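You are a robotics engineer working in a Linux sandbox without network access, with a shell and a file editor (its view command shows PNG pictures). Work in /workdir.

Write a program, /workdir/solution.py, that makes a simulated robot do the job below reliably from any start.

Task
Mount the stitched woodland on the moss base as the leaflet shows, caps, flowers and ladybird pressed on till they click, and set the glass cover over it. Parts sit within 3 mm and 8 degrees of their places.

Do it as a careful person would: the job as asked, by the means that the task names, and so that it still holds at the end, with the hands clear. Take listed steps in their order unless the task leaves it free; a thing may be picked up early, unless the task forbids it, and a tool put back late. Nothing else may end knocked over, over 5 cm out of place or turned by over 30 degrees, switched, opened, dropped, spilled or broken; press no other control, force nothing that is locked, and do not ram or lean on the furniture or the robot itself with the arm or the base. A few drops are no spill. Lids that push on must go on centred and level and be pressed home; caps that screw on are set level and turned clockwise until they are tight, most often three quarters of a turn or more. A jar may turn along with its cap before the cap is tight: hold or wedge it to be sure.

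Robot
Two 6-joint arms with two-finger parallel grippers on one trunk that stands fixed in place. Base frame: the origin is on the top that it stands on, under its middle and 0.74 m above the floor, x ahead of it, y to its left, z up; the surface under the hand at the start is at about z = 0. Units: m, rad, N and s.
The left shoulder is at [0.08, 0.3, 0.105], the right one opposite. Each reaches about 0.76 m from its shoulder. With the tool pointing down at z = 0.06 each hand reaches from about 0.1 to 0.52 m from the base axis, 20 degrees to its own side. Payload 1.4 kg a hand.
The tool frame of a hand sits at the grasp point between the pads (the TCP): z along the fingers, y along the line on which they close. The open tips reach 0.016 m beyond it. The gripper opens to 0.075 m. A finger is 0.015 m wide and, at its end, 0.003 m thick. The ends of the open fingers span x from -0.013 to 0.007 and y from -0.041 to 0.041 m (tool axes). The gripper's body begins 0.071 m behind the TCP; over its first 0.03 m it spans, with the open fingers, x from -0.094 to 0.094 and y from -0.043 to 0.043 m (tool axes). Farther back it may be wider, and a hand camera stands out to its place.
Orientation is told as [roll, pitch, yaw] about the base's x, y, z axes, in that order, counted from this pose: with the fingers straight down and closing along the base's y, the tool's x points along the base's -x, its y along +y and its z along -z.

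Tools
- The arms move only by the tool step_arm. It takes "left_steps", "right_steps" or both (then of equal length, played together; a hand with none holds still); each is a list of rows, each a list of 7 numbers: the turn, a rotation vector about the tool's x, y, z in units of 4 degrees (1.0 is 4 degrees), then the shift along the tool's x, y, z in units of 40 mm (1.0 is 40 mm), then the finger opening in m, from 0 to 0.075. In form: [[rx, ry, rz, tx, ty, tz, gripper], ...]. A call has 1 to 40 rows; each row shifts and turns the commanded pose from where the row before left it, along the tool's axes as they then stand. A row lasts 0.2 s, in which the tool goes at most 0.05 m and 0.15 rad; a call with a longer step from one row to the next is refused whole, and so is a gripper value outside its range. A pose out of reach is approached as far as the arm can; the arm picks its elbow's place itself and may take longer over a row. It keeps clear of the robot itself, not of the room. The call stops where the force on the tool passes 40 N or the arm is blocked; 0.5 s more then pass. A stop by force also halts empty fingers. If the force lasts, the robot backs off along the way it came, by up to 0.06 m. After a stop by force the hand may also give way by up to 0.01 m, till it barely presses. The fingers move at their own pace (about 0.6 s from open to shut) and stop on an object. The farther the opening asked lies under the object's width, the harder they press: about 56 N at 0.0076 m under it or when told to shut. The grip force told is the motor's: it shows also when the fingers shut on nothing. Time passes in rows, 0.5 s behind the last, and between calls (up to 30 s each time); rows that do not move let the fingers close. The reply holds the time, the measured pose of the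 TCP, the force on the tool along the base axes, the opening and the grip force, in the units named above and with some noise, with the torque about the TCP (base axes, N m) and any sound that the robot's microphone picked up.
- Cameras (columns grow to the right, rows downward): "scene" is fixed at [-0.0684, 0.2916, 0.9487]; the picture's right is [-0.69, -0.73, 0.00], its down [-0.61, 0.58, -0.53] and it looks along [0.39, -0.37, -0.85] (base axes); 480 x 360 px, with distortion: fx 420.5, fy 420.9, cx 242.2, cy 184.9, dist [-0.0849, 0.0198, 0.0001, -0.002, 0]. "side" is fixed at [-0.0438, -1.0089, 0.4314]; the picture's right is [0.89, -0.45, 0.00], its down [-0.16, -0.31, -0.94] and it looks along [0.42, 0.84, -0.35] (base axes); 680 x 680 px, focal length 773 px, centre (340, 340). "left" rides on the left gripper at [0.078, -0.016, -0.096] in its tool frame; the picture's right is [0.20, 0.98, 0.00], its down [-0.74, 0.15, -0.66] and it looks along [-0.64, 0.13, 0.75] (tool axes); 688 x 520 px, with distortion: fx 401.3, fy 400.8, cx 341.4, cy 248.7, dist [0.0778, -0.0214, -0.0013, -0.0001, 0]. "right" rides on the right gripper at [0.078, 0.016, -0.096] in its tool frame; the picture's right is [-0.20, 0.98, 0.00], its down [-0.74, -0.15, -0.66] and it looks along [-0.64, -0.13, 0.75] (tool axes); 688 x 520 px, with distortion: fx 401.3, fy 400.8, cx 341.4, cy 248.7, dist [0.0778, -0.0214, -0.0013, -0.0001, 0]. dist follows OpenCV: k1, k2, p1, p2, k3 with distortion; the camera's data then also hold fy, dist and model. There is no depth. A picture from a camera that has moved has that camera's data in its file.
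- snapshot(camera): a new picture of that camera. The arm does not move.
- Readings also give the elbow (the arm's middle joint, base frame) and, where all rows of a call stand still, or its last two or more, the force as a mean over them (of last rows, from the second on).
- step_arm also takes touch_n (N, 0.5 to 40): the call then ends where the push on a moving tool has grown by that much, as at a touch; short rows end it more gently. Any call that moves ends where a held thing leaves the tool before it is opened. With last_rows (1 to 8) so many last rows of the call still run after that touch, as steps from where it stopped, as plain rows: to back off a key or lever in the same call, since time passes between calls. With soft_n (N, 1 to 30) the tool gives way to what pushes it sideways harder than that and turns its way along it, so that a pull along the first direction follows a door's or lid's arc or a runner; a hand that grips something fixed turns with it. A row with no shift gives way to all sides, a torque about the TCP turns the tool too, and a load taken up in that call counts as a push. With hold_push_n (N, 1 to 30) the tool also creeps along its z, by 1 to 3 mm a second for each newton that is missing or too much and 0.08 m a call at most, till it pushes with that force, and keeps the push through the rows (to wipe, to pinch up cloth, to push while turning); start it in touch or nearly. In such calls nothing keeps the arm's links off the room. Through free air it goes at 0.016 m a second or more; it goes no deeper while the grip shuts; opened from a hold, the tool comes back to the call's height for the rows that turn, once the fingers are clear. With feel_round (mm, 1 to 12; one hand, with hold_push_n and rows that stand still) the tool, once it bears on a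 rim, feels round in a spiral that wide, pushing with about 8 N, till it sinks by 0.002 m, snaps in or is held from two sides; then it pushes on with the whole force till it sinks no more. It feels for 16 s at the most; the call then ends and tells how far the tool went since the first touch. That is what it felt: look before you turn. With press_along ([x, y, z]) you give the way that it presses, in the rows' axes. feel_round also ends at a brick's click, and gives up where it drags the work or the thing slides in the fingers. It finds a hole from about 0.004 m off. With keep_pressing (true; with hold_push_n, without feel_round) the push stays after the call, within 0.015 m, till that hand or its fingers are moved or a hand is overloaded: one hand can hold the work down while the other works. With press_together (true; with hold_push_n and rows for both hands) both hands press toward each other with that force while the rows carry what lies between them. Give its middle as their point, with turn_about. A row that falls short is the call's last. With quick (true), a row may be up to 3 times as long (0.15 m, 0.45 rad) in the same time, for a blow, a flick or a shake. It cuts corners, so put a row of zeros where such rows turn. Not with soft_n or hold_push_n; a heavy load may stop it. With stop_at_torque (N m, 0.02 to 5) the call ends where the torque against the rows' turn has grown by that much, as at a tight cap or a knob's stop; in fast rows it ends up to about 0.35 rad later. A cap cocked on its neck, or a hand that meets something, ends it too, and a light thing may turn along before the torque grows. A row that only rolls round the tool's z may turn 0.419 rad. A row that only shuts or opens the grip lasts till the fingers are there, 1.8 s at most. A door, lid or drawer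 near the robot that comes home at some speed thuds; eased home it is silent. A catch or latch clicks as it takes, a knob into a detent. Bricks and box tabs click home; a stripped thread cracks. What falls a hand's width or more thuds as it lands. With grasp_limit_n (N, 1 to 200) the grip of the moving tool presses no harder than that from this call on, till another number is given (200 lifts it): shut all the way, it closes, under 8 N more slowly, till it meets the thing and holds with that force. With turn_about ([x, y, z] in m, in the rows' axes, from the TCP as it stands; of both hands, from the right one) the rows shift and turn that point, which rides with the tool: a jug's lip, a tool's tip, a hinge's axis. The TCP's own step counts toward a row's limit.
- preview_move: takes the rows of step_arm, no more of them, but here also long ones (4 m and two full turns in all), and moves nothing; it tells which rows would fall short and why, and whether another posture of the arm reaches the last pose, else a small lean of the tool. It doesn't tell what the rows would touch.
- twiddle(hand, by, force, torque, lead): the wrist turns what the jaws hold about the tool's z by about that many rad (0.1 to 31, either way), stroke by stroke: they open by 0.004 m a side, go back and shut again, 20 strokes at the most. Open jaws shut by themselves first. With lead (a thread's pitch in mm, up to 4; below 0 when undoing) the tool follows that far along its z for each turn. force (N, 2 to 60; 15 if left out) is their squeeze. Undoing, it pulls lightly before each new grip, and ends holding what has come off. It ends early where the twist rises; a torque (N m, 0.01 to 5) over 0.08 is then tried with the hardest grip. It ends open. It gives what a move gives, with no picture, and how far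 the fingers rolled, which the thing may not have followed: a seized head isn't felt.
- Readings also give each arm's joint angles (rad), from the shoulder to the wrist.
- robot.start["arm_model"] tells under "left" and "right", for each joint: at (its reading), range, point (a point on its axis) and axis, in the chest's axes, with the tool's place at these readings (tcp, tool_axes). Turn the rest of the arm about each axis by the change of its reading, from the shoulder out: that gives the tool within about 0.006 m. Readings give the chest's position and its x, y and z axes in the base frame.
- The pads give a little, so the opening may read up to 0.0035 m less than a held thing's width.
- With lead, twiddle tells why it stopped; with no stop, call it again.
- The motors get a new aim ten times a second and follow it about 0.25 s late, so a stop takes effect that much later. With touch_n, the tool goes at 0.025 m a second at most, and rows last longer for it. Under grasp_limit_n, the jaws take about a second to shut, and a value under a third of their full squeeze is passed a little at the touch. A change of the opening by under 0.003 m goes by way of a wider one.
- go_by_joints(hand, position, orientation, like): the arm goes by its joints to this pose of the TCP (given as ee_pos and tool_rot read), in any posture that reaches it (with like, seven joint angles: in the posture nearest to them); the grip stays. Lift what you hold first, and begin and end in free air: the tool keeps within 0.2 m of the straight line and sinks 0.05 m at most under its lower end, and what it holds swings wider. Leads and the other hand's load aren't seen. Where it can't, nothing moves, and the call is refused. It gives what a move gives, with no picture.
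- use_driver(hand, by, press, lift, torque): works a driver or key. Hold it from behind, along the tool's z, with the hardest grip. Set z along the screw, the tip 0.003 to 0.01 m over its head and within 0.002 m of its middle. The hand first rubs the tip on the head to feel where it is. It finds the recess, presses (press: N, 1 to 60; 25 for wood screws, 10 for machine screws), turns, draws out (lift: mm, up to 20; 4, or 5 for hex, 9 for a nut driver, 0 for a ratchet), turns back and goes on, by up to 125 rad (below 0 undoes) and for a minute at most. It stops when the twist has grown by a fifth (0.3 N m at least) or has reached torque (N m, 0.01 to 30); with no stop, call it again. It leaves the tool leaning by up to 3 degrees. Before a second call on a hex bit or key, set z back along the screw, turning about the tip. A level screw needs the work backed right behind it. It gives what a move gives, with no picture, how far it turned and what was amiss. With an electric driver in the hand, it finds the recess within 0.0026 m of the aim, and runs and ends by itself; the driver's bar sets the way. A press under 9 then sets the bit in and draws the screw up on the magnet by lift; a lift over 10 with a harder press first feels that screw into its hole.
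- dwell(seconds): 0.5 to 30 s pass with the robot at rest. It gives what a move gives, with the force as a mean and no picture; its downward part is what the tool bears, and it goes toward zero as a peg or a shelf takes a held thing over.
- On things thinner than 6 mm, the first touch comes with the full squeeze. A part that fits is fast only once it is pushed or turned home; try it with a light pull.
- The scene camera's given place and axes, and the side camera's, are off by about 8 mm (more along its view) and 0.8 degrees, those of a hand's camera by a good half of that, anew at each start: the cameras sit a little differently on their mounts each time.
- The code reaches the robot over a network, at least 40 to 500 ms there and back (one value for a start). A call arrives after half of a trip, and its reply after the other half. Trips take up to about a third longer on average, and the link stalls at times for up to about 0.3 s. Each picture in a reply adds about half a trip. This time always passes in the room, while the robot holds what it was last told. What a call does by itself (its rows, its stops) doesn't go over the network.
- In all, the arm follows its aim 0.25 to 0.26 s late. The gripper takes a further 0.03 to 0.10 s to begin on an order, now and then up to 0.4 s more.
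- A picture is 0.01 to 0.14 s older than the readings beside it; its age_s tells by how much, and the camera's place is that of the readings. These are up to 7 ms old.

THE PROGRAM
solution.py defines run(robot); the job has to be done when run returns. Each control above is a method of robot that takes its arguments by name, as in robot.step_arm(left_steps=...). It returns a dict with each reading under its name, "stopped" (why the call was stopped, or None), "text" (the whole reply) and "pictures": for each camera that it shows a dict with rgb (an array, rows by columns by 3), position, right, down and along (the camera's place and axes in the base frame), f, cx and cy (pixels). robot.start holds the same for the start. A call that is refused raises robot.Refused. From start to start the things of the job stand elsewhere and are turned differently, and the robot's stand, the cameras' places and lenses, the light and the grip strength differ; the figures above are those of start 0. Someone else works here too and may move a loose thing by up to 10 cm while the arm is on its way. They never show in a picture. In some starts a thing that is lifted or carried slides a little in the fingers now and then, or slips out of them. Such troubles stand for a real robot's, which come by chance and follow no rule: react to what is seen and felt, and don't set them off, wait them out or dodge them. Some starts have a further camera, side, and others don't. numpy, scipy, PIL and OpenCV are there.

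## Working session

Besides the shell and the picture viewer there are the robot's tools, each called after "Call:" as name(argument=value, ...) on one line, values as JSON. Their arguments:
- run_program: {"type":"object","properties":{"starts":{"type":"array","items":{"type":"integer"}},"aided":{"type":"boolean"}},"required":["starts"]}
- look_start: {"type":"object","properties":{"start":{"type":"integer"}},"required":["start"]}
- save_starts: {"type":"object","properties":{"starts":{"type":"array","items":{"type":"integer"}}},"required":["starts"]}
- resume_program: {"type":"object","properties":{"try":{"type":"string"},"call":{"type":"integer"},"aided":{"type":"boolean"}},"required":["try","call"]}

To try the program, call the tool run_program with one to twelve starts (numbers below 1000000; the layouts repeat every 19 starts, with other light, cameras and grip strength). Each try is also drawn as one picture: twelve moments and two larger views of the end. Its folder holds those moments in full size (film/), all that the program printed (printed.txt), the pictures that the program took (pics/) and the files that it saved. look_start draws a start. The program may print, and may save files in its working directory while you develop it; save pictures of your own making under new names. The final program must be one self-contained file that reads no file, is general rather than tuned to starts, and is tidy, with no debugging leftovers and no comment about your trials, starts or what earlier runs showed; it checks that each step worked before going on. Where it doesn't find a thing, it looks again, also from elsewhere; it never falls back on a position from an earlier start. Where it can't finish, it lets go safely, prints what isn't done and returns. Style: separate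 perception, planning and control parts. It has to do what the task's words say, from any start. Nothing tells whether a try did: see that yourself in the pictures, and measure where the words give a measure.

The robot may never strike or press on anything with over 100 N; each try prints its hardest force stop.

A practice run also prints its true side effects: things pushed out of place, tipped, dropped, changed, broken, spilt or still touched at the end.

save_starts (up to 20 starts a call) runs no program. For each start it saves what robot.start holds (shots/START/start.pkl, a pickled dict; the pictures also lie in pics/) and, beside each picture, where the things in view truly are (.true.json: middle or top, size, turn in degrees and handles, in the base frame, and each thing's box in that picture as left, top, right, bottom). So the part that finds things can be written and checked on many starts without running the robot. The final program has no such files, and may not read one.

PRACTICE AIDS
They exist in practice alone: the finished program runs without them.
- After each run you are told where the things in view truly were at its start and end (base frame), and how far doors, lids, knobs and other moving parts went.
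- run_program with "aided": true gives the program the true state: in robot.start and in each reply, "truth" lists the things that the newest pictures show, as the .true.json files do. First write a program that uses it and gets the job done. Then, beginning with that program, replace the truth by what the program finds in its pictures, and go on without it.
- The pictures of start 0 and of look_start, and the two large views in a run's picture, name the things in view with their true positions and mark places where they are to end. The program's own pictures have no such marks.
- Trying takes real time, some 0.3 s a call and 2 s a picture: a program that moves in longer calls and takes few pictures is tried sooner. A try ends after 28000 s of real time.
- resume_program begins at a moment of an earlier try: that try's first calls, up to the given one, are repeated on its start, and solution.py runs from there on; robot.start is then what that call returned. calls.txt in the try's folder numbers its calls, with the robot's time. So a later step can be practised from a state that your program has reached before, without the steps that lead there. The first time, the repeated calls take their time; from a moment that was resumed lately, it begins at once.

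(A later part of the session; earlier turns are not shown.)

```bash
cd /workdir && cat src/50_parts.py
```

```text
# =============================================================================================
# Perception: the poses of the parts
# =============================================================================================

# How well a pose is known beforehand: shifts (mm) and turns (degrees) about x, y and z.
STANDING = np.array([30, 30, 3, 0.7, 0.7, 60])
LYING = np.array([30, 30, 3, 8, 8, 60])
NEARLY_KNOWN = np.array([4, 4, 0.6, 0.4, 0.4, 3])
CLOSE_AT_HAND = np.array([5, 5, 2, 0.4, 0.4, 3])
OFFERED = np.array([4, 4, 4, 0.5, 0.5, 0.5])
IN_HAND = np.array([2.5, 1, 0.1, 1, 2.5, 1])         # along the tool's axes
PLAY = np.array([2, 2, 2, 0.01, 0.01, 0.01])
HANGING = np.array([8, 8, 4, 2, 2, 0.1])
IN_SEAT = np.array([0.3, 0.3, 3, 1.5, 1.5, 1.5])
ON_PLINTH = np.array([4, 4, 2, 0.1, 0.1, 0.1])
RING_HEIGHT, RING_THICKNESS = 2 * MM, 5.5 * MM


def ring_outline(view, pose):
    """The two edges of the cover's brass ring, in the form of outline()."""
    spokes = turn_z(np.arange(60) * np.pi / 30)[:, :3, 0]
    ring = spokes * COVER_RADIUS + Z * RING_HEIGHT
    across = unit(np.cross(np.cross(Z, spokes), ring - apply(inverse(pose), view.eye)))
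    points = np.vstack([ring + side * across * RING_THICKNESS / 2 for side in (1, -1)])
    pixels = view.project(apply(pose, points))
    return (points, pixels, unit(pixels - np.roll(pixels, len(ring), 0)),
            np.full(len(points), MATERIAL["brass"]))


def outline(view, shape, pose):
    """Points on the visible edges of a shape's pieces, their pixels, normals and materials."""
    if shape.kind == "cover":
        return ring_outline(view, pose)
    eye_height = apply(inverse(pose), view.eye)[2]
    pieces = []
    for material, corners in shape.pieces:
        pixels = view.project(apply(pose, corners))
        if not view.contains(pixels, -400).all():
            continue
        hull = cv2.convexHull(pixels.astype(np.float32), returnPoints=False)[:, 0]
        sides = pixels[np.roll(hull, -1)] - pixels[hull]
        normals = unit(sides[:, ::-1] * [1, -1])
        run = np.r_[0, np.cumsum(norm(sides, axis=1))]
        places = np.interp(np.arange(1, run[-1], 2 + run[-1] / 80), run, np.arange(len(run)))
        side, along = places.astype(int), places[:, None] % 1
        points = corners[hull[side]] * (1 - along) + corners[np.roll(hull, -1)[side]] * along
        depth = max(corners[:, 2].min() - eye_height, eye_height - corners[:, 2].max())
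        pieces.append((material, depth, points, normals[side],
                       normals, np.sum(normals * pixels[hull], 1)))
    edges = [(np.zeros((0, 3)), np.zeros((0, 2)), np.zeros((0, 2)), np.zeros(0, int))]
    for material, depth, points, normals, own, _ in pieces:
        pixels = view.project(apply(pose, points))
        shown = np.ones(len(points), bool)
        for other, other_depth, _, _, walls, offsets in pieces:
            if walls is not own and (other == material or other_depth < depth):
                shown &= ((pixels + normals) @ walls.T - offsets).max(1) > 0.5
                shown &= (pixels @ walls.T - offsets).max(1) > (0 if other == material else 1.5)
        edges.append((points[shown], pixels[shown], normals[shown], np.full(shown.sum(), material)))
    return [np.concatenate(column) for column in zip(*edges)]


def find_edges(view, shape, pose, reach):
    """How far out the picture has its edge at each point of the outline; NaN for no edge.

    Points at which something else may hide the shape are left out.
    """
    points, pixels, normals, materials = outline(view, shape, pose)
    steps = np.linspace(-reach, reach, 17)
    share = view.share(materials[:, None], pixels[:, None] + normals[:, None] * steps[:, None])
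    inner, outer = share[:, :-1], share[:, 1:]
    places = steps[:-1] + (inner - 0.5) / np.maximum(inner - outer, 1e-3) * reach / 8
    places = np.where((inner >= 0.5) & (outer < 0.5), places, np.inf)
    misses = np.take_along_axis(places, abs(places).argmin(1)[:, None], 1)[:, 0]
    found = np.isfinite(misses)
    beyond = view.material_at(pixels + normals * np.where(found, misses + 2.5, -1)[:, None])
    free = (beyond < ROBOT) | LOOK_ALIKES[materials].any(0)[beyond]
    return points[free], normals[free], np.where(found, misses, np.nan)[free]


def fit_pose(shape, views, guess, doubt, frame=None, reaches=(8, 4, 2, 2)):
    """The pose near the guess at which the shape's outline lies on the edges in the views.

    doubt is the spread of the guess along and about the axes of the frame, and reaches are how
    far (mm) edges are sought in each round.  Each view may be a little off as a whole, and its
    edges a little wide.
    """
    frame = shift(apply(guess, shape.middle)) if frame is None else frame
    pose, axes, pivot = guess, frame[:3, :3], apply(inverse(guess), frame[:3, 3])
    for reach in reaches:
        middle = apply(pose, pivot)
        so_far = np.r_[(middle - frame[:3, 3]) @ axes / MM,
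                       turn_vector(pose @ inverse(guess)) @ axes / DEG, np.zeros(3 * len(views))]
        stiffness = np.r_[doubt, np.ravel([(view.doubt, view.doubt, 0.25) for view in views])] ** -2.0
        slopes, misses, scales = [], [], []
        for k, view in enumerate(views):
            pixels = max(reach * MM * view.focal[0] / norm(middle - view.eye), 3)
            points, normals, miss = find_edges(view, shape, pose, pixels)
            found = ~np.isnan(miss)
            points, normals = apply(pose, points[found]), normals[found]
            moved = view.project(points[:, None] + np.eye(4, 3) * MM)
            gradient = np.einsum("nij,nj->ni", moved[:, :3] - moved[:, 3:], normals)
            slope = np.zeros((len(points), len(stiffness)))
            slope[:, :3] = gradient @ axes
            slope[:, 3:6] = np.cross(points - middle, gradient) @ axes * DEG / MM
            slope[:, 6 + 3 * k:9 + 3 * k] = np.c_[normals, np.ones(len(points))]
            slopes.append(slope)
            misses.append(miss[found])
            scales.append(np.full(len(points), pixels / 7))
        slope, miss, scale = map(np.concatenate, (slopes, misses, scales))
        move = np.zeros(len(stiffness))
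        for leniency in (3, 1.5, 1, 1):
            weighted = slope.T / (1 + ((miss - slope @ move) / (leniency * scale)) ** 2)
            move = np.linalg.solve(weighted @ slope + np.diag(stiffness),
                                   weighted @ miss - stiffness * so_far)
        pose = shift(axes @ move[:3] * MM) @ about(middle, turn(axes @ move[3:6] * DEG)) @ pose
    return pose


def agreement(shape, views, pose, lenient=False):
    """The share of the shape's outline that lies on edges in the views, from 0 to 1.

    If lenient, each view may show the shape some millimetres aside.
    """
    misses = []
    for view in views:
        seen = fit_pose(shape, [view], pose, PLAY, reaches=(7, 3, 2)) if lenient else pose
        reach = max(shape.roughness * view.focal[0] / norm(seen[:3, 3] - view.eye), 4)
        misses += list(find_edges(view, shape, seen, reach)[2] / reach)
    return np.nansum(1 - np.square(misses)) / (len(misses) + 5)


def is_absent(shape, views, pose):
    """Whether the views show mostly background where the shape should be.

    A fern is easily taken for the moss behind it.
    """
    points = apply(pose, shape.balls[:, :3])
    seen = np.array([view.material_at(view.project(points)) for view in views])
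    background = seen < (BASE if shape.kind == "fern" else ROBOT)
    return np.mean(background) > 0.5 * np.mean(seen != ROBOT) + 0.1


def is_reversed(shape, views, pose):
    """Whether a lying rod fits the views clearly better with its ends exchanged."""
    if shape.kind not in ("stalk", "stem") or abs(pose[2, 2]) > 0.5:
        return False
    guess = about(apply(pose, shape.middle + 2.5 * MM * Z), turn_z(np.pi)) @ pose
    other = fit_pose(shape, views, guess, CLOSE_AT_HAND)
    return agreement(shape, views, other) > agreement(shape, views, pose) + 0.04


def fit_held(hand, views):
    """The pose of a hand's load, which may have slid or swung round, and its agreement.

    The outline of a squat part hardly shows how it is turned, so that is taken on trust.
    """
    shape, tool, fits = hand.load.shape, hand.tool, []
    squat = shape.height < 0.044
    swings = DEG * np.array([0] if squat else [0, -12, 12, -25, 25, -45, 45, -70, 70])
    for slide, swing in itertools.product([0] if squat else [0, 8 * MM], swings):
        guess = shift(-Z * slide) @ tool @ about(PADS, turn_y(swing)) @ hand.hold
        doubt = IN_HAND * np.repeat([1, 0.15 if squat else 1], 3) + bool(slide or swing)
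        pose = fit_pose(shape, views, guess, doubt, tool @ shift(PADS), (6, 3, 1.5, 1.5))
        score = agreement(shape, views, pose)
        fits.append((pose, score - 0.12 * bool(slide or swing) - 0.05 * abs(swing)))
        if fits[-1][1] > 0.5:
            break
    return max(fits, key=lambda fit: fit[1])


def clearest_views(views, shape, pose, count):
    """The views that show a place best, from directions that differ."""
    probes = apply(pose, shape.balls[:, :3])
    if shape.kind == "cover":
        probes = apply(pose, shape.corners[:24])
    lines = np.array([view.eye for view in views]) - probes.mean(0)
    worth = np.array([np.mean(view.material_at(view.project(probes)) != ROBOT) ** 2
                      for view in views]) / norm(lines, axis=1)
    chosen = []
    while len(chosen) < count and worth.max() > 0.05:
        best = worth.argmax()
        chosen.append(views[best])
        worth *= np.minimum(0.4 + angle_between(lines, lines[best]), 1)
        worth[best] = 0
    return chosen


def guess_poses(scene, shape, rest, views):
    """Rough poses of a shape, resting in the given way, that put it on patches of its materials."""
    material = [m for m, _ in shape.pieces if MATERIALS[m] not in ("wood", "brass")][-1]
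    corners = np.vstack([corners for m, corners in shape.pieces if m == material])
    headings = 1 if abs(rest[2, 2]) > 0.99 and shape.is_round else 24
    turned = turn_z(np.arange(headings) * np.pi / 12) @ rest
    centres, guesses = apply(turned, corners.mean(0)), []
    known = np.vstack([np.zeros(4)] + [placed(part.pose, part.shape.balls)
                                       for part in scene.resting() if part.seat is not None])
    for level in (0, HOLDER_HEIGHT, BASE_HEIGHT):
        for sunk in {0, PEG_LENGTH * (rest[2, 2] > 0.9 and level > 0 and shape.has_peg)}:
            spots = np.vstack([view.on_level(view.blobs[material], level - sunk + centres[0, 2])
                               for view in views])
            spots = spots[np.unique(np.rint(spots / (4 * MM)), axis=0, return_index=True)[1]]
            grounded = abs(scene.ground_distance(spots * [1, 1, 0] + Z * level)) < 0.012
            vacant = ball_gaps(np.pad(spots, ((0, 0), (0, 1))), known) > 0
            spots = spots[grounded & vacant & is_within_reach(spots)]
            guesses.append((shift(spots[:, None] - centres) @ turned).reshape(-1, 4, 4))
    guesses = np.concatenate(guesses)
    probes = [(m, c.mean(0) + 0.33 * np.ptp(c, axis=0) * way)
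              for m, c in shape.pieces for way in (X, -X, Z, -Z)]
    materials, points = (np.array(column) for column in zip(*probes))
    points = apply(guesses, points)
    own = np.isin(np.arange(len(MATERIALS)), materials)
    hits, looks = np.zeros(len(guesses)), np.full(len(guesses), len(probes) / 2)
    for view in views:
        near = view.contains(view.project(points[:, 0]), -60)
        seen = view.material_at(view.project(points[near]))
        hits[near] += own[seen].sum(1) + (seen == materials).sum(1)
        looks[near] += (own[seen] | (seen < ROBOT)).sum(1)
    score, best = hits / looks, []
    while len(best) < 8 and len(score) and score.max() > 0.6:
        k = score.argmax()
        best.append(guesses[k])
        apart = norm(points - points[k], axis=-1)[:, 2::4].max(1)
        score *= np.interp(apart, [7 * MM, 10 * MM, 0.02 + 0.3 * shape.height], [0, 0.7, 1])
    if shape.kind == "snail":
        best += [pose @ shift(-5 * MM * X) @ turn_z(np.pi) for pose in best[:2]]
    return best


def guess_cover(views):
    """The place on the table at which most brass lies on a circle of the cover's size."""
    pitch = 4 * MM
    votes = np.zeros((300, 600), np.float32)
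    corner = np.array([-0.2, -1.2, 0])
    for view in views:
        pixels = 2 * np.argwhere(view.labels == MATERIAL["brass"])[:, ::-1] + 0.5
        cells = np.rint((view.on_level(pixels, RING_HEIGHT) - corner) / pitch)[:, :2]
        cells = cells[np.all((cells >= 0) & (cells < votes.shape), 1)].astype(int)
        votes[cells[:, 0], cells[:, 1]] += 1
    ring = np.exp(-((norm(square_grid(0.11, pitch), axis=-1) - COVER_RADIUS) / pitch) ** 2)
    score = cv2.filter2D(np.sqrt(votes), -1, ring, borderType=cv2.BORDER_CONSTANT)
    return shift(corner + pitch * np.r_[np.unravel_index(score.argmax(), score.shape), 0])


def candidate_poses(scene, part, views):
    """Poses in which the views may show the part at rest, each with a score of up to 1."""
    shape, guesses = part.shape, [scene.seat(part)] if scene.has_seat(part) else []
    if shape.kind == "cover":
        guesses.append(guess_cover(views))
    else:
        leaning = [turn_x(18 * DEG)] * (shape.kind in ("stalk", "stem", "fern"))
        guesses += [guess for rest in [*shape.rests, *leaning]
                    for guess in guess_poses(scene, shape, rest, views)]
    for guess in guesses:
        some = clearest_views(views, shape, guess, 6)
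        if some:
            shown = scene.exposed(shape, guess)
            pose = fit_pose(shown, some, guess, STANDING if guess[2, 2] > 0.99 else LYING)
            borne = scene.is_engaged(replace(part, pose=pose))
            afloat = 0 if borne else scene.ground_distance(apply(pose, shown.corners)).min()
            unstable = (afloat / 0.025) ** 2 + (angle_between(pose[2, :3], guess[2, :3]) / 1.2) ** 2
            unusual = 0.9 < guess[2, 2] < 0.99 if shape.has_peg else pose[2, 2] < 0.98
            unlikely = (unstable + 0.1 * unusual + 0.25 / len(some) ** 2
                        - 0.2 * (shape.kind == "cover"))
            yield agreement(shown, some, pose, lenient=True) - unlikely, pose


def find_parts(scene, parts, views, least_score):
    """Gives those of the parts a pose that the views show resting somewhere.

    Returns the places where the others may be.
    """
    candidates = [(score, pose, part) for part in parts
                  for score, pose in candidate_poses(scene, part, views)]
    hints = {}
    for score, pose, part in sorted(candidates, key=lambda candidate: -candidate[0]):
        if part.pose is None and score > 0.2 and not scene.is_taken(part, pose):
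            if score > least_score:
                part.pose = pose
            else:
                hints.setdefault(part, apply(pose, part.shape.middle))
    return list(hints.values())


def is_well_seen(part, views):
    """Whether the views that agree on the part are near enough and far enough apart to fix it."""
    lines = [view.eye - part.middle for view in clearest_views(views, part.shape, part.pose, 6)
             if agreement(part.shape, [view], part.pose, lenient=True) > 0.3]
    knowledge = sum(((np.eye(3) - np.outer(unit(line), unit(line))) / (line @ line) for line in lines),
                    np.zeros((3, 3)))
    return np.linalg.eigvalsh(knowledge)[0] > 2
```

```bash
cd /workdir && cat src/30_kit.py src/35_scene.py
```

```text
# =============================================================================================
# Models: the kit
# =============================================================================================

# The base's frame lies on the moss, x to the right and y to the back as seen from its name plate.
BASE_HEIGHT, PLINTH_HEIGHT, HOLDER_HEIGHT = 0.034, 0.018, 0.018
BASE_RADIUS, MOSS_RADIUS, COVER_RADIUS = 0.106, 0.089, 0.090
SOCKETS = MM * np.array([[-47.9, 7.8, 0], [-53.4, -41.9, 0], [2.5, 32.1, 0], [-20.8, -20.7, 0],
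                         [19.9, -19.3, 0], [61.4, -2.1, 0], [44.0, -52.9, 0], [-42.8, 51.5, 0],
                         [46.6, 44.5, 0], [-8.0, -59.3, 0]])
FIRST_SLOT = 7
HOLDER_SIZE = np.array([0.226, 0.270])
PEG_LENGTH = 12 * MM

MATERIALS = ("other", "table", "holder", "base", "robot", "knob", "brass", "wood", "stalk", "stem",
             "collar", "dark frond", "light frond", "nut", "husk", "shell", "snail", "red", "brown",
             "yellow", "ladybird", "calyx", "white", "blue")
MATERIAL = {name: index for index, name in enumerate(MATERIALS)}
OTHER, TABLE, HOLDER, BASE, ROBOT = range(5)


def lathe(material, *profile):
    """A convex, round piece from (radius, z) pairs in mm."""
    angles = np.arange(24) * np.pi / 12
    return MATERIAL[material], MM * np.array([[r * np.cos(a), r * np.sin(a), z]
                                              for r, z in profile for a in angles])


def slab(material, *corners):
    """A convex piece from (x, y, z) corners in mm, mirrored in y."""
    return MATERIAL[material], MM * np.array([[x, s * y, z] for x, y, z in corners for s in (1, -1)])


def block(material, *corners):
    """A convex piece from (x, y, z) corners in mm, mirrored in x and y."""
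    return slab(material, *[(s * x, y, z) for x, y, z in corners for s in (1, -1)])


def dome(material, radius, wall, height):
    return lathe(material, (radius, 0), *[(radius * np.cos(a), wall + (height - wall) * np.sin(a))
                                          for a in np.linspace(0, np.pi / 2, 7)])


@dataclass(eq=False)
class Shape:
    """A stack of convex pieces (material, corners); its frame is at its foot, with z up."""
    kind: str
    pieces: list

    @cached_property
    def corners(self):
        return np.vstack([corners for _, corners in self.pieces])

    @cached_property
    def height(self):
        return self.corners[:, 2].max()

    @property
    def middle(self):
        return Z * self.height / 2

    @property
    def has_peg(self):
        return self.pieces[0][0] == MATERIAL["wood"]

    @property
    def is_round(self):
        return self.kind not in ("fern", "snail")

    @property
    def snaps_on(self):
        return self.kind in ("cap", "flower", "ladybird")

    @property
    def entry(self):
        """How far above its seat the shape begins to engage."""
        return PEG_LENGTH if self.has_peg else MM * {"ladybird": 4, "cover": 16}.get(self.kind, 7)

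    @property
    def lift(self):
        """The step up from its seat to where the shape is clear."""
        return Z * (0.145 if self.kind == "cover" else 0.026 if self.has_peg else 0.018)

    @property
    def roughness(self):
        """How far the true outline strays from the modelled one."""
        return MM * {"fern": 3, "knob": 3, "flower": 2, "snail": 2}.get(self.kind, 1.3)

    @property
    def weight(self):
        """In N, as far as the arms feel it."""
        return 4.2 if self.kind == "cover" else 0.0

    @cached_property
    def without_foot(self):
        """What shows of the shape when its peg is in a socket or its rim is round the moss."""
        if self.kind == "cover":
            return Shape("knob", self.pieces[1:])
        return Shape(self.kind, self.pieces[self.has_peg:])

    @cached_property
    def rests(self):
        """The ways in which the shape can rest on level ground, the upright one first."""
        tilts = {"fern": [0, 93], "snail": [0, 90, -90], "acorn": [0, 92], "stalk": [0, 93],
                 "stem": [0, 90], "cover": [0], "flower": [0, 66, 170]}.get(self.kind, [0, 90, 180])
        turns = turn_x(np.array(tilts) * DEG)
        return shift(-Z * apply(turns, self.corners)[..., 2:].min(1)) @ turns

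    def spins(self, loose=False):
        """The turns about its own axis that leave the shape as it is.

        With loose, also those that closing fingers undo.
        """
        if self.is_round:
            return turn_z(np.arange(24) * np.pi / 12)
        slack = np.array([0, -7, 7, -14, 14] if loose else [0]) * DEG
        return turn_z(np.r_[slack, slack + np.pi] if self.kind == "fern" else slack)

    def nearest_alike(self, seat, pose):
        """Of the poses in which the shape looks as it does at the seat, the nearest to the pose."""
        if self.is_round:
            upright = turn_onto(pose[:3, 2], seat[:3, 2]) @ pose
            return seat @ turn_z(heading(inverse(seat) @ upright))
        return max(seat @ self.spins(), key=lambda alike: alike[:3, 0] @ pose[:3, 0])

    @cached_property
    def hulls(self):
        return [ConvexHull(corners) for _, corners in self.pieces]

    @cached_property
    def skin(self):
        """Points all over the surface."""
        faces = np.vstack([hull.points[hull.simplices] for hull in self.hulls])
        return np.linspace(faces, np.roll(faces, 1, 1), 12).reshape(-1, 3)

    def gaps(self, balls):
        """How far at least each ball, given in the shape's frame, is from the shape."""
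        return np.min([(balls[:, :3] @ hull.equations[:, :3].T + hull.equations[:, 3]).max(1)
                       for hull in self.hulls], 0) - balls[:, 3]

    @cached_property
    def balls(self):
        """A few balls that together fill the shape and stand out from it only a little."""
        balls = []
        for (_, corners), hull in zip(self.pieces, self.hulls):
            pitch = max(1.5 * MM, (hull.volume / 900) ** (1 / 3))
            axes = [np.linspace(low, high, 2 * int((high - low) / pitch / 2) + 3)
                    for low, high in zip(corners.min(0), corners.max(0))]
            points = np.vstack([np.stack(np.meshgrid(*axes), -1).reshape(-1, 3), corners])
            depth = -(points @ hull.equations[:, :3].T + hull.equations[:, 3]).max(1)
            points, radii = points[depth > -1e-6], depth[depth > -1e-6] + 0.6 * pitch
            covers = cdist(points, points) < radii[:, None] + 0.6 * pitch
            while covers.size:
                best = covers.sum(1).argmax()
                balls.append([*points[best], radii[best]])
                covers = covers[:, ~covers[best]]
        return np.array(balls)


ROUND_PEG = lathe("wood", (3, 0), (4, 1), (4, 12))
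FLAT_PEG = block("wood", (6.2, 1.8, 0), (7, 2.5, 0.8), (7, 2.5, 12))


def stud(height):
    return lathe("wood", (3, height - 7), (3, height - 1), (2.1, height))


def stalk_shape(height):
    return Shape("stalk", [ROUND_PEG, lathe("stalk", (8.3, 12), (8.5, 14), (8.2, 17), (6.7, 25)),
                           lathe("stalk", (6.7, 25), (6.5, height - 7)), stud(height)])


def stem_shape(height):
    return Shape("stem", [ROUND_PEG, lathe("stem", (7, 12), (7, 15), (4.9, 18)),
                          lathe("stem", (4.9, 18), (4.9, height - 11)),
                          lathe("stem", (4.9, height - 11), (6.6, height - 8.7), (6.6, height - 7)),
                          stud(height)])


def fern_shape(frond, height):
    return Shape("fern", [
        FLAT_PEG,
        block("collar", (8.2, 4.2, 12), (10, 4.4, 13.7), (8.4, 6, 13.7), (10, 4.4, 22.6),
              (8.4, 6, 22.6), (8.2, 4.2, 24.3)),
        block(frond, (2.5, 2, 24.3), (12, 0.5, 28.5), (8, 2.5, 31), (15, 0.5, 35),
              (2.5, 2.3, height - 6), (1, 1, height))])


def acorn_shape():
    return Shape("acorn", [ROUND_PEG, lathe("husk", (6.0, 12), (9.5, 17), (9.5, 24)),
                           lathe("nut", (8.2, 24), (8.2, 32), (6.1, 38.8), (1.2, 42))])


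def snail_shape():
    return Shape("snail", [
        FLAT_PEG,
        slab("snail", (-20, 0.5, 14), (-14, 2, 12), (-13, 4.5, 14.7), (-10, 2, 18), (0, 4, 12),
             (0, 7, 15.3), (4, 3, 19), (14, 3, 12), (14, 5.6, 15.3), (15, 2.5, 18), (20, 1.5, 15.3)),
        slab("shell", (-11.7, 3.5, 26), (-10.8, 3.5, 30), (-8, 3.5, 33.7), (-3.5, 3.3, 35.8),
             (2, 3.3, 34.8), (5.8, 3.3, 31.3), (7.3, 3.3, 27.5), (-1, 3.3, 20), (-4.5, 3.5, 19),
             (-8.5, 3.5, 19.8), (-11, 3.5, 22.3), (-7, 6.7, 23), (-7, 6.7, 29), (0, 6.7, 31),
             (3, 6.7, 27))])


def cap_shape(colour, radius, height, *more):
    return Shape("cap", [dome(colour, radius, 8, height), *more])


def flower_shape(colour):
    return Shape("flower", [lathe("calyx", (8.7, 0), (12, 10.5)),
                            lathe(colour, (12, 10.5), (14.3, 12.5), (11, 14.5), (3.5, 17))])


def ladybird_shape():
    return Shape("ladybird", [lathe("ladybird", (9, 0), (9, 7.5), (7.6, 10.3), (4.5, 12.6),
                                    (0, 13.3))])


def cover_shape():
    return Shape("cover", [dome("other", 95, 90, 148),
                           lathe("knob", (9, 156), (13.5, 160), (13.5, 177), (8, 181))])


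@dataclass(eq=False)
class Part:
    name: str
    shape: Shape
    seat: object = None              # a socket's index, or the name of the part it is pressed on
    pose: np.ndarray = None
    mounted: bool = False
    clicked: bool = False
    mishaps: tuple = ()              # the poses of both tools at each time that it gave trouble

    @property
    def failures(self):
        return len(self.mishaps)

    @property
    def middle(self):
        return apply(self.pose, self.shape.middle)


def make_kit():
    """The parts in the order of the leaflet."""
    return [Part("inner acorn", acorn_shape(), 3), Part("outer acorn", acorn_shape(), 6),
            Part("snail", snail_shape(), 9),
            Part("short stalk", stalk_shape(45), 4), Part("medium stalk", stalk_shape(65), 0),
            Part("tall stalk", stalk_shape(87), 2),
            Part("tall fern", fern_shape("dark frond", 99), 7),
            Part("short fern", fern_shape("light frond", 81), 8),
            Part("short stem", stem_shape(53), 1), Part("tall stem", stem_shape(79), 5),
            Part("yellow cap", cap_shape("yellow", 17, 17.5), "short stalk"),
            Part("white flower", flower_shape("white"), "short stem"),
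            Part("brown cap", cap_shape("brown", 21, 20), "medium stalk"),
            Part("blue flower", flower_shape("blue"), "tall stem"),
            Part("red cap", cap_shape("red", 26, 23, lathe("brass", (2.2, 23), (2.2, 26.2), (1.4, 27))),
                 "tall stalk"),
            Part("ladybird", ladybird_shape(), "red cap"),
            Part("cover", cover_shape())]


# =============================================================================================
# Models: the scene as it is believed to be
# =============================================================================================

# The raster on which things that are not of the kit are mapped.
CLUTTER_CORNER, CLUTTER_PITCH, CLUTTER_CELLS = np.array([-0.2, -1.1, 0.0]), 0.01, (115, 220, 45)


@dataclass(eq=False)
class Hand:
    """The state of one arm."""
    name: str
    kinematics: Kinematics
    q: np.ndarray = None
    opening: float = FULL_OPENING
    load: Part = None
    hold: np.ndarray = None          # the load's pose in the tool's frame
    grip: object = None              # the Grip in which it took the load
    certainty: float = 0.0           # how well the pictures agreed with the hold
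    balance: np.ndarray = None       # the colour gains of its camera

    @property
    def side(self):
        return SIDES[self.name]

    @property
    def tool(self):
        return self.kinematics.tool(self.q)

    @property
    def bears_weight(self):
        return self.load is not None and self.load.shape.weight > 0

    def balls(self, q):
        """The bulk of hand, load and arm at the joint angles q (may be a batch)."""
        *links, tool = self.kinematics.frames(q)
        balls = [placed(tool, hand_balls(self.side, self.opening))]
        if self.load is not None:
            balls.append(placed(tool @ self.hold, self.load.shape.balls))
        return np.concatenate(balls + list(map(placed, links, LINK_BALLS)), -2)

    def own_gap(self, q, balls):
        """The gap to its own upper arm and to the stand, which the robot itself watches over."""
        return np.minimum(self_gap(self.side, q),
                          (stand_distance(balls[..., :3]) - balls[..., 3]).min(-1))


class Scene:
    def __init__(self):
        self.hands = {name: Hand(name, Kinematics(side)) for name, side in SIDES.items()}
        self.parts = make_kit()
        self.base = None
        self.holder = None
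        self.clutter = None
        self.sought = list(self.parts)

    def other(self, hand):
        return self.hands["left" if hand.name == "right" else "right"]

    def part(self, name):
        return next(part for part in self.parts if part.name == name)

    def bearer(self, part):
        """The part onto which this one is pressed, if any."""
        return self.part(part.seat) if isinstance(part.seat, str) else None

    def seat(self, part):
        """The pose in which the part is to end."""
        bearer = self.bearer(part)
        if bearer:
            return bearer.pose @ shift(Z * bearer.shape.pieces[-1][1][:, 2].min())
        if part.seat is None:
            return self.base @ shift(Z * (PLINTH_HEIGHT - BASE_HEIGHT))
        return self.base @ shift(SOCKETS[part.seat] - Z * PEG_LENGTH)

    def has_seat(self, part):
        """Whether what the part goes on is ready for it."""
        return self.bearer(part) is None or self.bearer(part).mounted

    def is_seated(self, part):
        if part.pose is None or not self.has_seat(part):
            return False
        if part.shape.snaps_on:
            return part.clicked and norm((part.pose - self.seat(part))[:3, 3]) < 7 * MM
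        seat = part.shape.nearest_alike(self.seat(part), part.pose)
        play = 2.5 * MM * (part.shape.kind == "cover")     # between its rim and the moss
        x, y, z = apply(part.pose - seat, part.shape.middle)
        return (norm([x, y, max(z, -z / 4)]) < 3 * MM + play
                and norm(turn_vector(inverse(seat) @ part.pose)) < 8 * DEG)

    def is_engaged(self, part):
        """Whether the part is at least some way in its socket, on its stud or over the woodland."""
        if not self.has_seat(part):
            return False
        pose = inverse(self.seat(part)) @ part.pose
        if part.shape.kind == "cover":
            return norm(pose[:2, 3]) < 0.04 and pose[2, 3] < 0.12
        return (norm(pose[:2, 3]) < 9 * MM and pose[2, 2] > 0.94
                and -0.016 < pose[2, 3] < 0.75 * part.shape.entry)

    def move_base(self, pose):
        """Moves the base with all that is mounted on it."""
        for part in self.parts:
            if part.mounted:
                part.pose = pose @ inverse(self.base) @ part.pose
        self.base = pose

    def exposed(self, shape, pose):
        """What shows of a shape at the pose: its foot may be sunk in the base or the holder."""
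        return shape.without_foot if self.ground_distance(apply(pose, 5 * MM * Z)) < 0 else shape

    def loads(self):
        return [hand.load for hand in self.hands.values()]

    def resting(self):
        """The parts whose place is known and that no hand holds."""
        return [part for part in self.parts if part.pose is not None and part not in self.loads()]

    def is_taken(self, part, pose):
        """Whether the part at the pose would lie deep in another whose place is known."""
        balls = placed(pose, part.shape.balls)
        return any(ball_gaps(balls, placed(other.pose, other.shape.balls)).min()
                   < (-0.03 if "cover" in (part.name, other.name) else -8 * MM)
                   for other in self.resting()
                   if other is not self.bearer(part) and not (other.mounted and part.seat is None))

    def set_clutter(self, heights):
        levels = np.arange(CLUTTER_CELLS[2]) * CLUTTER_PITCH
        free = levels >= heights[..., None]
        self.clutter = ((distance_transform_edt(free) - 0.5) * CLUTTER_PITCH).astype(np.float32)

    def outside_holder(self, points):
        local = abs(apply(inverse(self.holder), points)[..., :2]) - HOLDER_SIZE / 2
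        return prism_distance(local[..., 0], local[..., 1])

    def table_room(self, points):
        """How far points on the table are from the base and the holder."""
        room = norm(points[..., :2] - self.base[:2, 3], axis=-1) - BASE_RADIUS
        return room if self.holder is None else np.minimum(room, self.outside_holder(points))

    def ground_distance(self, points):
        """How far points are from the table, the base and the holder."""
        gap = z = points[..., 2]
        if self.base is not None:
            radius = norm(points[..., :2] - self.base[:2, 3], axis=-1)
            gap = np.minimum(gap, prism_distance(radius - MOSS_RADIUS, z - BASE_HEIGHT))
            gap = np.minimum(gap, prism_distance(radius - BASE_RADIUS, z - PLINTH_HEIGHT))
        if self.holder is not None:
            gap = np.minimum(gap, prism_distance(self.outside_holder(points), z - HOLDER_HEIGHT))
        return gap

    def stranger_distance(self, points):
        """How far points are from the clutter and from where sought parts may be."""
        gap = self.clutter_distance(points)
        unseen = [part.shape.height for part in self.sought if part.pose is None]
        if unseen:
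            x, y, z = np.moveaxis(points, -1, 0)
            off_feet = np.hypot(x - 0.06, abs(y) - 0.3)
            gap = np.minimum(gap, z - np.minimum(max(unseen) + 0.01, off_feet + 0.03))
        return gap

    def clutter_distance(self, points):
        cells = np.rint((points - CLUTTER_CORNER) / CLUTTER_PITCH).astype(int)
        index = np.ravel_multi_index(np.moveaxis(cells, -1, 0), CLUTTER_CELLS, mode="clip")
        return self.clutter.ravel()[index]
```

```bash
cd /workdir && cat src/60_paths.py src/70_arm.py
```

```text
# =============================================================================================
# Planning: free space, paths and points of view
# =============================================================================================

JOINT_MARGIN = 0.05
TRAVEL_GAP = 0.02
JOINT_LEVERS = np.array([0.45, 0.45, 0.35, 0.26, 0.2, 0.14])


class Trouble(Exception):
    """A step could not be planned, or did not turn out as planned."""


class NoWay(Trouble):
    """There is no free path."""


class Lost(Trouble):
    """A part is not where it was believed to be."""

    def __init__(self, message, part):
        super().__init__(message)
        self.part = part


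class Slipped(Trouble):
    """A part does not lie in the hand as it was believed to."""


class BaseMoved(Trouble):
    """The base is not where it was believed to be."""


class Space:
    """The room that one hand, in the given state, has among everything else."""

    def __init__(self, scene, hand, ignore=(), other=None, berth=0.0):
        self.scene, self.hand = scene, hand
        other = other or scene.other(hand)
        balls, links = other.balls(other.q) + [0, 0, 0, berth], sum(map(len, LINK_BALLS))
        self.groups = [balls[:-links], balls[-links:] + [0, 0, 0, 0.025]]
        self.groups += [placed(part.pose, part.shape.balls) for part in scene.resting()
                        if part not in ignore]
        self.bounds = []
        for group in self.groups:
            middle = (group[:, :3].min(0) + group[:, :3].max(0)) / 2
            self.bounds.append((middle, np.max(norm(group[:, :3] - middle, axis=1) + group[:, 3])))

    @classmethod
    def at_best(cls, scene, hand, ignore=()):
        """The room that the hand has once the other one has gone aside."""
        other = scene.other(hand)
        return cls(scene, hand, ignore, replace(other, q=mirrored(other.side, ASIDE), load=None))

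    def gaps(self, balls, ground_slack=0.0):
        """For each ball, its gap to the nearest obstacle; exact up to a few centimetres."""
        flat = balls.reshape(-1, 4)
        raised = flat[:, :3] + Z * np.reshape(ground_slack, (-1, 1))
        gaps = np.minimum(self.scene.ground_distance(raised),
                          self.scene.stranger_distance(flat[:, :3])) - flat[:, 3]
        centres, reach = flat[:, :3].copy(), flat[:, 3] + 1.5 * TRAVEL_GAP
        squares = np.sum(centres ** 2, 1)
        for group, (middle, radius) in zip(self.groups, self.bounds):
            near = np.flatnonzero(squares - centres @ (2 * middle) + middle @ middle
                                  < (radius + reach) ** 2)
            for some in np.array_split(near, 1 + len(near) // 4000):
                gaps[some] = np.minimum(gaps[some], ball_gaps(flat[some], group))
        return gaps.reshape(balls.shape[:-1])

    def margins(self, postures):
        """For each row of joint angles, the arm's least gap to anything and its least height.

        For a heavy load, to lean counts as to come close to something.
        """
        result = np.full((len(postures), 2), -1.0)
        valid = np.flatnonzero(joint_room(postures) > 0)
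        for some in np.array_split(valid, 1 + len(valid) // 300):
            if len(some):
                balls = self.hand.balls(postures[some])
                gaps = np.minimum(self.gaps(balls).min(-1), self.hand.own_gap(postures[some], balls))
                if self.hand.bears_weight:
                    hanging = self.hand.kinematics.tool(postures[some]) @ self.hand.hold
                    gaps = np.minimum(gaps, 0.045 - 0.1 * angle_between(hanging[:, :3, 2], Z))
                result[some] = np.c_[gaps, (balls[..., 2] - balls[..., 3]).min(-1)]
        return result

    def clearance(self, postures):
        return self.margins(postures)[:, 0]

    def postures(self, tools):
        """Joint angles for the tool poses, NaN where they come too near the joints' ends."""
        q = self.hand.kinematics.motors(tools)
        return np.where((joint_room(q) > JOINT_MARGIN)[..., None], q, np.nan)

    def levelled(self, postures):
        """The postures, changed so that the load hangs upright."""
        return self.postures(np.array([
            about(tool[:3, 3], turn_onto((tool @ self.hand.hold)[:3, 2], Z)) @ tool
            for tool in self.hand.kinematics.tool(postures)]))


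def plan_path(space, goal, rng):
    """Corners of a path in joint space from where the hand is to the goal (a lazy roadmap).

    Away from its ends, the path keeps a gap to everything and runs above all loose parts.
    """
    ends = np.array([space.hand.q, goal])
    ends[0] = np.clip(ends[0], JOINT_LOW + 0.002, JOINT_HIGH - 0.002)
    end_margins = space.margins(ends) - 2 * MM

    def passable(a, b, strictness):
        way = np.linspace(a, b, 3 + int(abs(b - a) @ JOINT_LEVERS / 0.02))
        from_ends = norm((way[:, None] - ends) * JOINT_LEVERS, axis=-1)[..., None]
        needed = np.minimum(np.array([TRAVEL_GAP, 0.11]) * (0.4 + 0.6 * strictness),
                            (end_margins + from_ends * [0.2, 0.25] * strictness).min(1))
        return all(np.all(space.margins(way[k::3]) >= needed[k::3]) for k in (1, 2, 0))

    if passable(*ends, 1.0):
        return [goal]
    for count, spread, strictness in ((40, 0.3, 1.0), (100, 0.5, 0.5), (200, 0.6, 0.1)):
        tools = space.hand.kinematics.tool(ends)
        backed = [shift(Z * up) @ tools @ shift(-Z * back)
                  for up, back in ((0.04, 0), (0.1, 0), (0, 0.03), (0, 0.06), (0, 0.1))]
        raised = [ends - [0, lift, bend, 0, 0, 0]
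                  for lift, bend in ((0.15, 0), (0.35, 0), (0, 0.4), (0.3, 0.4))]
        between = ends[0] + (ends[1] - ends[0]) * np.clip(rng.uniform(-0.3, 1.3, (count, 1)), 0, 1)
        scattered = between + rng.normal([0, -0.7, -0.5, 0, 0, 0], 1, (count, 6)) * spread
        if space.hand.bears_weight:
            scattered = space.levelled(np.vstack([between, scattered]))
        nodes = np.vstack([space.postures(np.concatenate(backed)), *raised, scattered])
        nodes = nodes[joint_room(nodes) > JOINT_MARGIN]
        free = space.clearance(nodes) > min(TRAVEL_GAP, end_margins[:, 0].min() + 5 * MM)
        nodes = np.vstack([ends, nodes[free]])
        lengths = norm((nodes[:, None] - nodes) * JOINT_LEVERS, axis=-1) + 0.05
        checked = set()
        for _ in range(2 * count):
            before = dijkstra(lengths, indices=0, return_predecessors=True)[1]
            if before[1] < 0:
                break
            route = [1]
            while route[0] != 0:
                route.insert(0, before[route[0]])
            for edge in zip(route, route[1:]):
                if edge not in checked and not passable(*nodes[list(edge)], strictness):
                    lengths[edge] = lengths[edge[::-1]] = np.inf
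                    break
                checked.add(edge)
            else:
                return list(nodes[route[1:]])
    raise NoWay(f"no free way for the {space.hand.name} hand")


def hidden_share(eyes, targets, balls):
    """For each eye, the share of the target points that the balls hide from it."""
    hidden = np.zeros((len(targets), len(eyes)), bool)
    for row, target in zip(hidden, targets):
        lines, offsets = eyes - target, balls[:, :3] - target
        along = np.clip(unit(lines) @ offsets.T, 0, norm(lines, axis=1)[:, None])
        squares = np.sum(offsets ** 2, 1) - 2 * along * (unit(lines) @ offsets.T) + along ** 2
        row[:] = np.any(squares < (balls[:, 3] + 1.5 * MM) ** 2, 1)
    return hidden.mean(0)


def next_place(scene, views, hints, tried, near):
    """Where to look next for a part: at a hint, or else where the table has been seen least."""
    def tries(points):
        return np.exp(-(cdist(points, np.reshape(tried, (-1, 3))) / 0.06) ** 2).sum(1)

    if hints and tries(np.array(hints)).min() < 1.5:
        return hints[tries(np.array(hints)).argmin()]
    cells = table_cells()[::2, ::2].reshape(-1, 3)
    cells = cells[is_within_reach(cells) & (scene.clutter_distance(cells + 0.05 * Z) > 0.01)]
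    seen = sum(view.material_at(view.project(cells)) != ROBOT for view in views) + 2 * tries(cells)
    near, spread = (scene.base[:3, 3], 0.4) if near is None else (near, 0.12)
    return cells[np.argmin(seen + norm(cells - near, axis=1) / spread)]


def plan_looks(space, targets, liking, rng, distances, ignore=(), count=8000):
    """Postures from which the camera sees the target points, best first.

    liking rates the vectors from the targets to the camera; higher is better.  The parts to
    ignore are those that are looked at.
    """
    hand, middle = space.hand, np.mean(targets, 0)
    around = (turn_z(rng.uniform(-np.pi, np.pi, count))
              @ turn_y(np.pi / 2 + np.arcsin(rng.uniform(0.05, 1, count)))
              @ shift(-Z * rng.uniform(*distances, (count, 1)))
              @ turn_z(rng.uniform(-np.pi, np.pi, count)))
    # The camera aims past the targets, which then show above the finger tips.
    cameras = shift(middle) @ around @ turn_x(-rng.uniform(0.15, 0.35, count))
    postures = space.postures(cameras @ inverse(hand.kinematics.mount))
    valid = ~np.isnan(postures[:, 0])
    eyes, postures = cameras[valid, :3, 3], postures[valid]
    score = liking(eyes - middle) - 0.3 * norm((postures - hand.q) * JOINT_LEVERS, axis=1)
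    other = space.scene.other(hand)
    screens = Space(space.scene, hand, ignore, replace(other, load=None)).groups
    score -= 3 * hidden_share(eyes, targets, np.vstack(screens))
    for some in np.array_split(np.argsort(-score), 1 + len(score) // 40):
        yield from postures[some][space.clearance(postures[some]) > TRAVEL_GAP]


# =============================================================================================
# Control: moving the arms
# =============================================================================================

ROW_UNITS = np.repeat([4 * DEG, 0.04], 3)
ROW_GRAIN = np.repeat([0.01 * DEG, 0.1 * MM], 3)     # the robot rounds each row to this


def step_between(a, b):
    """The turn and the shift, along its own axes, that take pose a to pose b."""
    step = inverse(a) @ b
    return np.r_[turn_vector(step), step[:3, 3]]


class Arm:
    """Moves one arm and keeps its Hand in the scene up to date.

    The joints are soft and have friction: each trails its aim by a dead band that grows with
    its load, and presses in proportion to how far the aim lies beyond that.
    """

    STIFFNESS = np.array([80, 80, 80, 10, 10, 10])               # N m per rad
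    DEAD_BAND = MM * np.array([5.2, 3.8, 4, 7.5, 9.5, 10])
    LOAD_BAND = MM * np.array([0, 1.9, 2.1, 7, 15, 0])           # per N m
    DROOP = MM * np.array([0, 0.3, 0.5, 1, 7, 0])                # per N m
    GEAR_PLAY = MM * np.array([2.3, 0.8, 0.5, 0.6, 0.8, 1.3])
    JERK = MM * np.array([3, 4, 4, 1.5, 1.5])                    # the least a joint moves surely

    def __init__(self, robot, hand):
        self.robot, self.hand, self.name, self.side = robot, hand, hand.name, hand.side
        self.motors, self.slack = self.read_motors(robot.start), np.zeros(6)
        self.fingers = float(np.clip(robot.start[f"{self.name}_width"], 0, FULL_OPENING))
        self.clicked, self.partner = False, None
        self.lose_aim()
        self.note(robot.start)

    def read_motors(self, reply):
        roll, pitch, yaw = reply[f"{self.name}_tool_rot"]
        return backward(self.side, shift(reply[f"{self.name}_ee_pos"])
                        @ turn_z(yaw) @ turn_y(pitch) @ turn_x(roll) @ TOOL_DOWN)

    def lose_aim(self):
        self.aim, self.aim_known = self.motors, False

    def note(self, reply):
        before, self.motors = self.motors, self.read_motors(reply)
        moved = abs(self.motors - before)
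        self.slack = np.clip(self.slack + np.sign(self.trail) * moved * (moved > 2.5 * MM),
                             -self.GEAR_PLAY, self.GEAR_PLAY)
        self.hand.q, self.hand.opening = self.motors - self.slack, reply[f"{self.name}_width"]
        self.clicked |= any(sound in str(reply.get("heard")) for sound in ("snap", "click"))

    @property
    def trail(self):
        return self.aim - self.motors

    def lengths(self, aims):
        """How far the tool goes from each aim to the next, counting its turn."""
        tools = forward(self.side, aims)
        steps = np.array(list(map(step_between, tools, tools[1:])))
        return np.maximum(norm(steps[:, :3], axis=1) / 3, norm(steps[:, 3:], axis=1))

    def send(self, aims):
        """Plays joint aims, one a row.  Raises Trouble if the robot stops or falls short."""
        aims = np.vstack([self.aim, np.clip(aims, JOINT_LOW, JOINT_HIGH)])
        aims = np.vstack([np.linspace(a, b, 2 + int(length / 0.045))[1:]
                          for a, b, length in zip(aims, aims[1:], self.lengths(aims))])
        for first in range(0, len(aims), 40):
            command, rows = forward(self.side, self.aim), []
            for tool in forward(self.side, aims[first:first + 40]):
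                step = np.rint(step_between(command, tool) / ROW_GRAIN) * ROW_GRAIN
                command = command @ shift(step[3:]) @ turn(step[:3])
                rows.append([*(step / ROW_UNITS).tolist(), self.fingers])
            try:
                reply = self.robot.step_arm(**{f"{self.name}_steps": rows})
            except self.robot.Refused as refusal:
                raise Trouble(str(refusal)) from refusal
            self.aim = backward(self.side, command)
            self.note(reply)
            if reply["stopped"] or f"{self.name} hand out of reach" in reply["text"]:
                self.lose_aim()
                if reply["stopped"]:
                    self.partner.note(reply)
                    self.partner.lose_aim()
                raise Trouble(reply["stopped"] or f"the {self.name} hand fell short of its aim")

    def fix_aim(self):
        """Gives the arm an absolute aim where it stands, as rows only ever change the aim."""
        q, side = np.clip(self.motors, JOINT_LOW + 0.02, JOINT_HIGH - 0.02), self.side
        r = forward(side, q) @ TOOL_DOWN
        angles = [np.arctan2(r[2, 1], r[2, 2]), -np.arcsin(r[2, 0]), np.arctan2(r[1, 0], r[0, 0])]
        position, angles = r[:3, 3].round(3).tolist(), np.round(angles, 3).tolist()
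        like = np.array([-side * q[0], q[1], 0, q[2], q[3], side * q[4] + np.pi / 2, -side * q[5]])
        with suppress(self.robot.Refused):
            reply = self.robot.go_by_joints(hand=self.name, position=position, orientation=angles,
                                            like=like.tolist())
            self.aim = self.read_motors({f"{self.name}_ee_pos": position,
                                         f"{self.name}_tool_rot": angles})
            self.aim_known = not reply["stopped"]
            self.note(reply)

    def strain(self, q, force):
        """How far the aim must lie beyond the joint angles for the pads to push with the force."""
        return force @ self.hand.kinematics.jacobian(q, PADS) / self.STIFFNESS

    def lead(self, q, way):
        """How far the aim must lead the joints at q for each to go its way, from -1 to 1."""
        burden = self.strain(q, -Z * self.hand.load.shape.weight) if self.hand.load else 0
        torques = gravity_torques(q)
        band = self.DEAD_BAND + self.LOAD_BAND * abs(torques + burden * self.STIFFNESS)
        return way * band - self.DROOP * torques - burden

    def ramp(self, start, end, pace):
        """Joint aims from start to end, eased, no row being longer than the pace (m)."""
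        count = 2 + int(12 * self.lengths(np.linspace(start, end, 13)).max() / pace)
        speeds = np.r_[1, [2] * (count - 2), 1, 0.3]
        return list(start + (end - start) * (np.cumsum(speeds) / speeds.sum())[:, None])

    def follow(self, corners):
        """Goes by way of the joint angles, and comes to rest at the last."""
        aims = [self.aim] + [b + self.lead(b, np.clip((b - a) / 0.01, -0.9, 0.9))
                             for a, b in zip([self.motors, *corners], corners)]
        pace = 0.04 if self.hand.load is None else 0.028
        self.send([aim for a, b in zip(aims, aims[1:]) for aim in self.ramp(a, b, pace)]
                  + 2 * aims[-1:])

    def glide(self, *tools, pace=6 * MM, force=0 * Z):
        """Moves the tool straight to each pose; at the last it may push with the force (N)."""
        poses = [self.hand.tool]
        for tool in tools:
            start = poses[-1]
            swing, way = np.split(step_between(start, tool), 2)
            count = 2 + int(max(norm(way), norm(swing) / 6) / pace)
            poses += [start @ shift(way * share) @ turn(swing * share)
                      for share in np.linspace(0, 1, count + 1)[1:]]
        path = self.hand.kinematics.motors(np.array(poses))
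        if np.isnan(path).any() or joint_room(path[-1]) < -0.06:
            raise Trouble(f"out of the {self.name} hand's reach")
        ways = np.clip(np.diff(path, axis=0) * count / (2 * MM), -1, 1)
        aims = [self.motors + self.lead(self.motors, 0.8 * ways[0])]
        aims += [q + self.lead(q, way) + self.GEAR_PLAY * way for q, way in zip(path[1:], ways)]
        rising = np.linspace(0, 1, 2 + int(norm(force) / 5))[1:, None]
        self.send([*aims, *(aims[-1] + self.strain(path[-1], force) * rising)])
        if norm(apply(self.hand.tool - poses[-1], PADS)) > 0.025:
            self.follow(path[:1])
            raise Trouble(f"the {self.name} arm came against something")

    def trim(self, move, rows):
        """Moves some joints a little, while the others stay stuck by their friction."""
        way = np.sign(move)
        taut = way * np.clip(way * self.trail, *(way * self.lead(self.motors, way * [[0.9], [1.6]])))
        start = self.motors + np.where(way, taut, (self.trail + self.lead(self.motors, 0)) / 2)
        self.send([*np.linspace(start, start + move, rows), start + move])

    def settle(self, tool, point, tolerance, weights=np.eye(3)):
        """Trims the arm until a point that rides with the tool is where the pose puts it.

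        The miss is weighted by the matrix.  Each try uses the few joints that promise the most.
        """
        for _ in range(6):
            miss = weights @ apply(tool - self.hand.tool, point)
            if norm(miss) < tolerance:
                return
            slopes, choices = weights @ self.hand.kinematics.jacobian(self.hand.q, point), []
            for used in itertools.product((0, 1), repeat=5):
                some = slopes[:, :5] * used
                move = np.linalg.solve(some.T @ some + 0.03 ** 2 * np.eye(5), some.T @ miss)
                left = np.r_[miss - some @ move, 0.03 * move, norm(some, axis=0) * self.JERK]
                choices.append((norm(left), np.r_[move, 0]))
            self.trim(min(choices[1:], key=lambda choice: choice[0])[1], 3)
            tolerance *= 1.1

    def dip_slope(self, point):
        """How a point that rides with the tool moves when the shoulder alone turns."""
        return self.hand.kinematics.jacobian(self.hand.q, point)[:, 1]

    def dip(self, point, depth):
        """Lowers the point by the shoulder alone, which is the arm's most exact movement."""
        self.trim(np.eye(6)[1] * depth / -self.dip_slope(point)[2], 2 + int(abs(depth) / (2.5 * MM)))

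    def press(self, force, rounds):
        """Presses down with the force (N), while the wrist wiggles round so that nothing jams."""
        strain = self.strain(self.hand.q, -Z * force)
        way = np.clip(strain / (4 * MM), -1, 1) * [0, 1, 1, 0, 0, 0]
        goal = self.motors + strain + self.lead(self.motors, way)
        share = np.linspace(0, 1, 6 * rounds + 2)[1:, None]
        aims = self.aim + (goal - self.aim) * np.minimum(1.3 * share, 1)
        circle = np.sin(2 * np.pi * rounds * share + [np.pi / 2, 0]) * [0.045, 0.037]
        aims[:, 3:5] += circle * np.minimum(2 * np.sin(np.pi * share), 1)
        with suppress(Trouble):                      # a stop by force only ends the pressing
            self.send(aims)

    def relax(self):
        """Takes the tension out of the arm, so that it stays put when it lets go."""
        with suppress(Trouble):                      # a stop by force does so too
            self.send(np.linspace(self.aim, self.motors, 4)[1:])

    def set_fingers(self, opening):
        opening = float(np.clip(opening, 0, FULL_OPENING))
        if opening != self.fingers:
            self.fingers = opening
            self.send([self.aim])

    def look(self):
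        picture = self.robot.snapshot(camera=self.name)["pictures"][self.name]
        view = View(self.name, picture, self.hand.opening, self.hand.balance)
        self.motors = view.q
        self.hand.q = view.q = view.q - self.slack
        view.pose = self.hand.tool @ self.hand.kinematics.mount
        return view


class Arms:
    """Both arms, which make way for each other."""

    def __init__(self, robot, scene, rng):
        self.scene, self.rng = scene, rng
        self.of = {hand: Arm(robot, hand) for hand in scene.hands.values()}
        for arm in self:
            arm.partner = self.of[scene.other(arm.hand)]

    def __iter__(self):
        return iter(self.of.values())

    def travel(self, arm, goal):
        """Goes to the joint angles by a free way."""
        if not joint_room(goal) > 0:
            raise Trouble(f"out of the {arm.name} hand's reach")
        space = Space(self.scene, arm.hand)
        if not arm.aim_known and space.clearance(arm.hand.q[None])[0] > 5 * MM:
            arm.fix_aim()
        arm.follow(plan_path(space, goal, self.rng))

    def park(self, arm, posture=PARKED):
        self.travel(arm, mirrored(arm.side, posture))

    def ready_fingers(self, arm, opening):
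        """Sets the opening of an empty hand, after parking it if they might touch something."""
        balls = np.vstack([hand_balls(arm.side, width)[:2 * len(FINGER_BALLS)]
                           for width in np.linspace(arm.fingers, opening, 8)])
        if Space(self.scene, arm.hand).gaps(placed(arm.hand.tool, balls)).min() < 4 * MM:
            self.park(arm)
        arm.set_fingers(opening)

    def withdraw(self):
        for arm in self:
            with suppress(Trouble):
                self.park(arm)

    def go(self, arm, goal):
        """Travels, first sending the other arm aside if it is in the way."""
        other, balls = arm.partner, arm.hand.balls(goal)
        for gap, posture in ((0.1, PARKED), (0.05, ASIDE)):
            if not ball_gaps(balls, other.hand.balls(other.hand.q)).min() < gap:
                with suppress(NoWay):
                    return self.travel(arm, goal)
            self.park(other, posture)
        return self.travel(arm, goal)

    def aim_camera(self, arm, targets, liking, distances, ignore=(), berth=0.03):
        """Brings the camera to where it sees the target points; False if it cannot.

        It stays the berth away from the other arm.
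        """
        space = Space(self.scene, arm.hand, berth=berth)
        for q in itertools.islice(plan_looks(space, targets, liking, self.rng, distances, ignore), 3):
            with suppress(NoWay):
                self.travel(arm, q)
                return True
        return False
```

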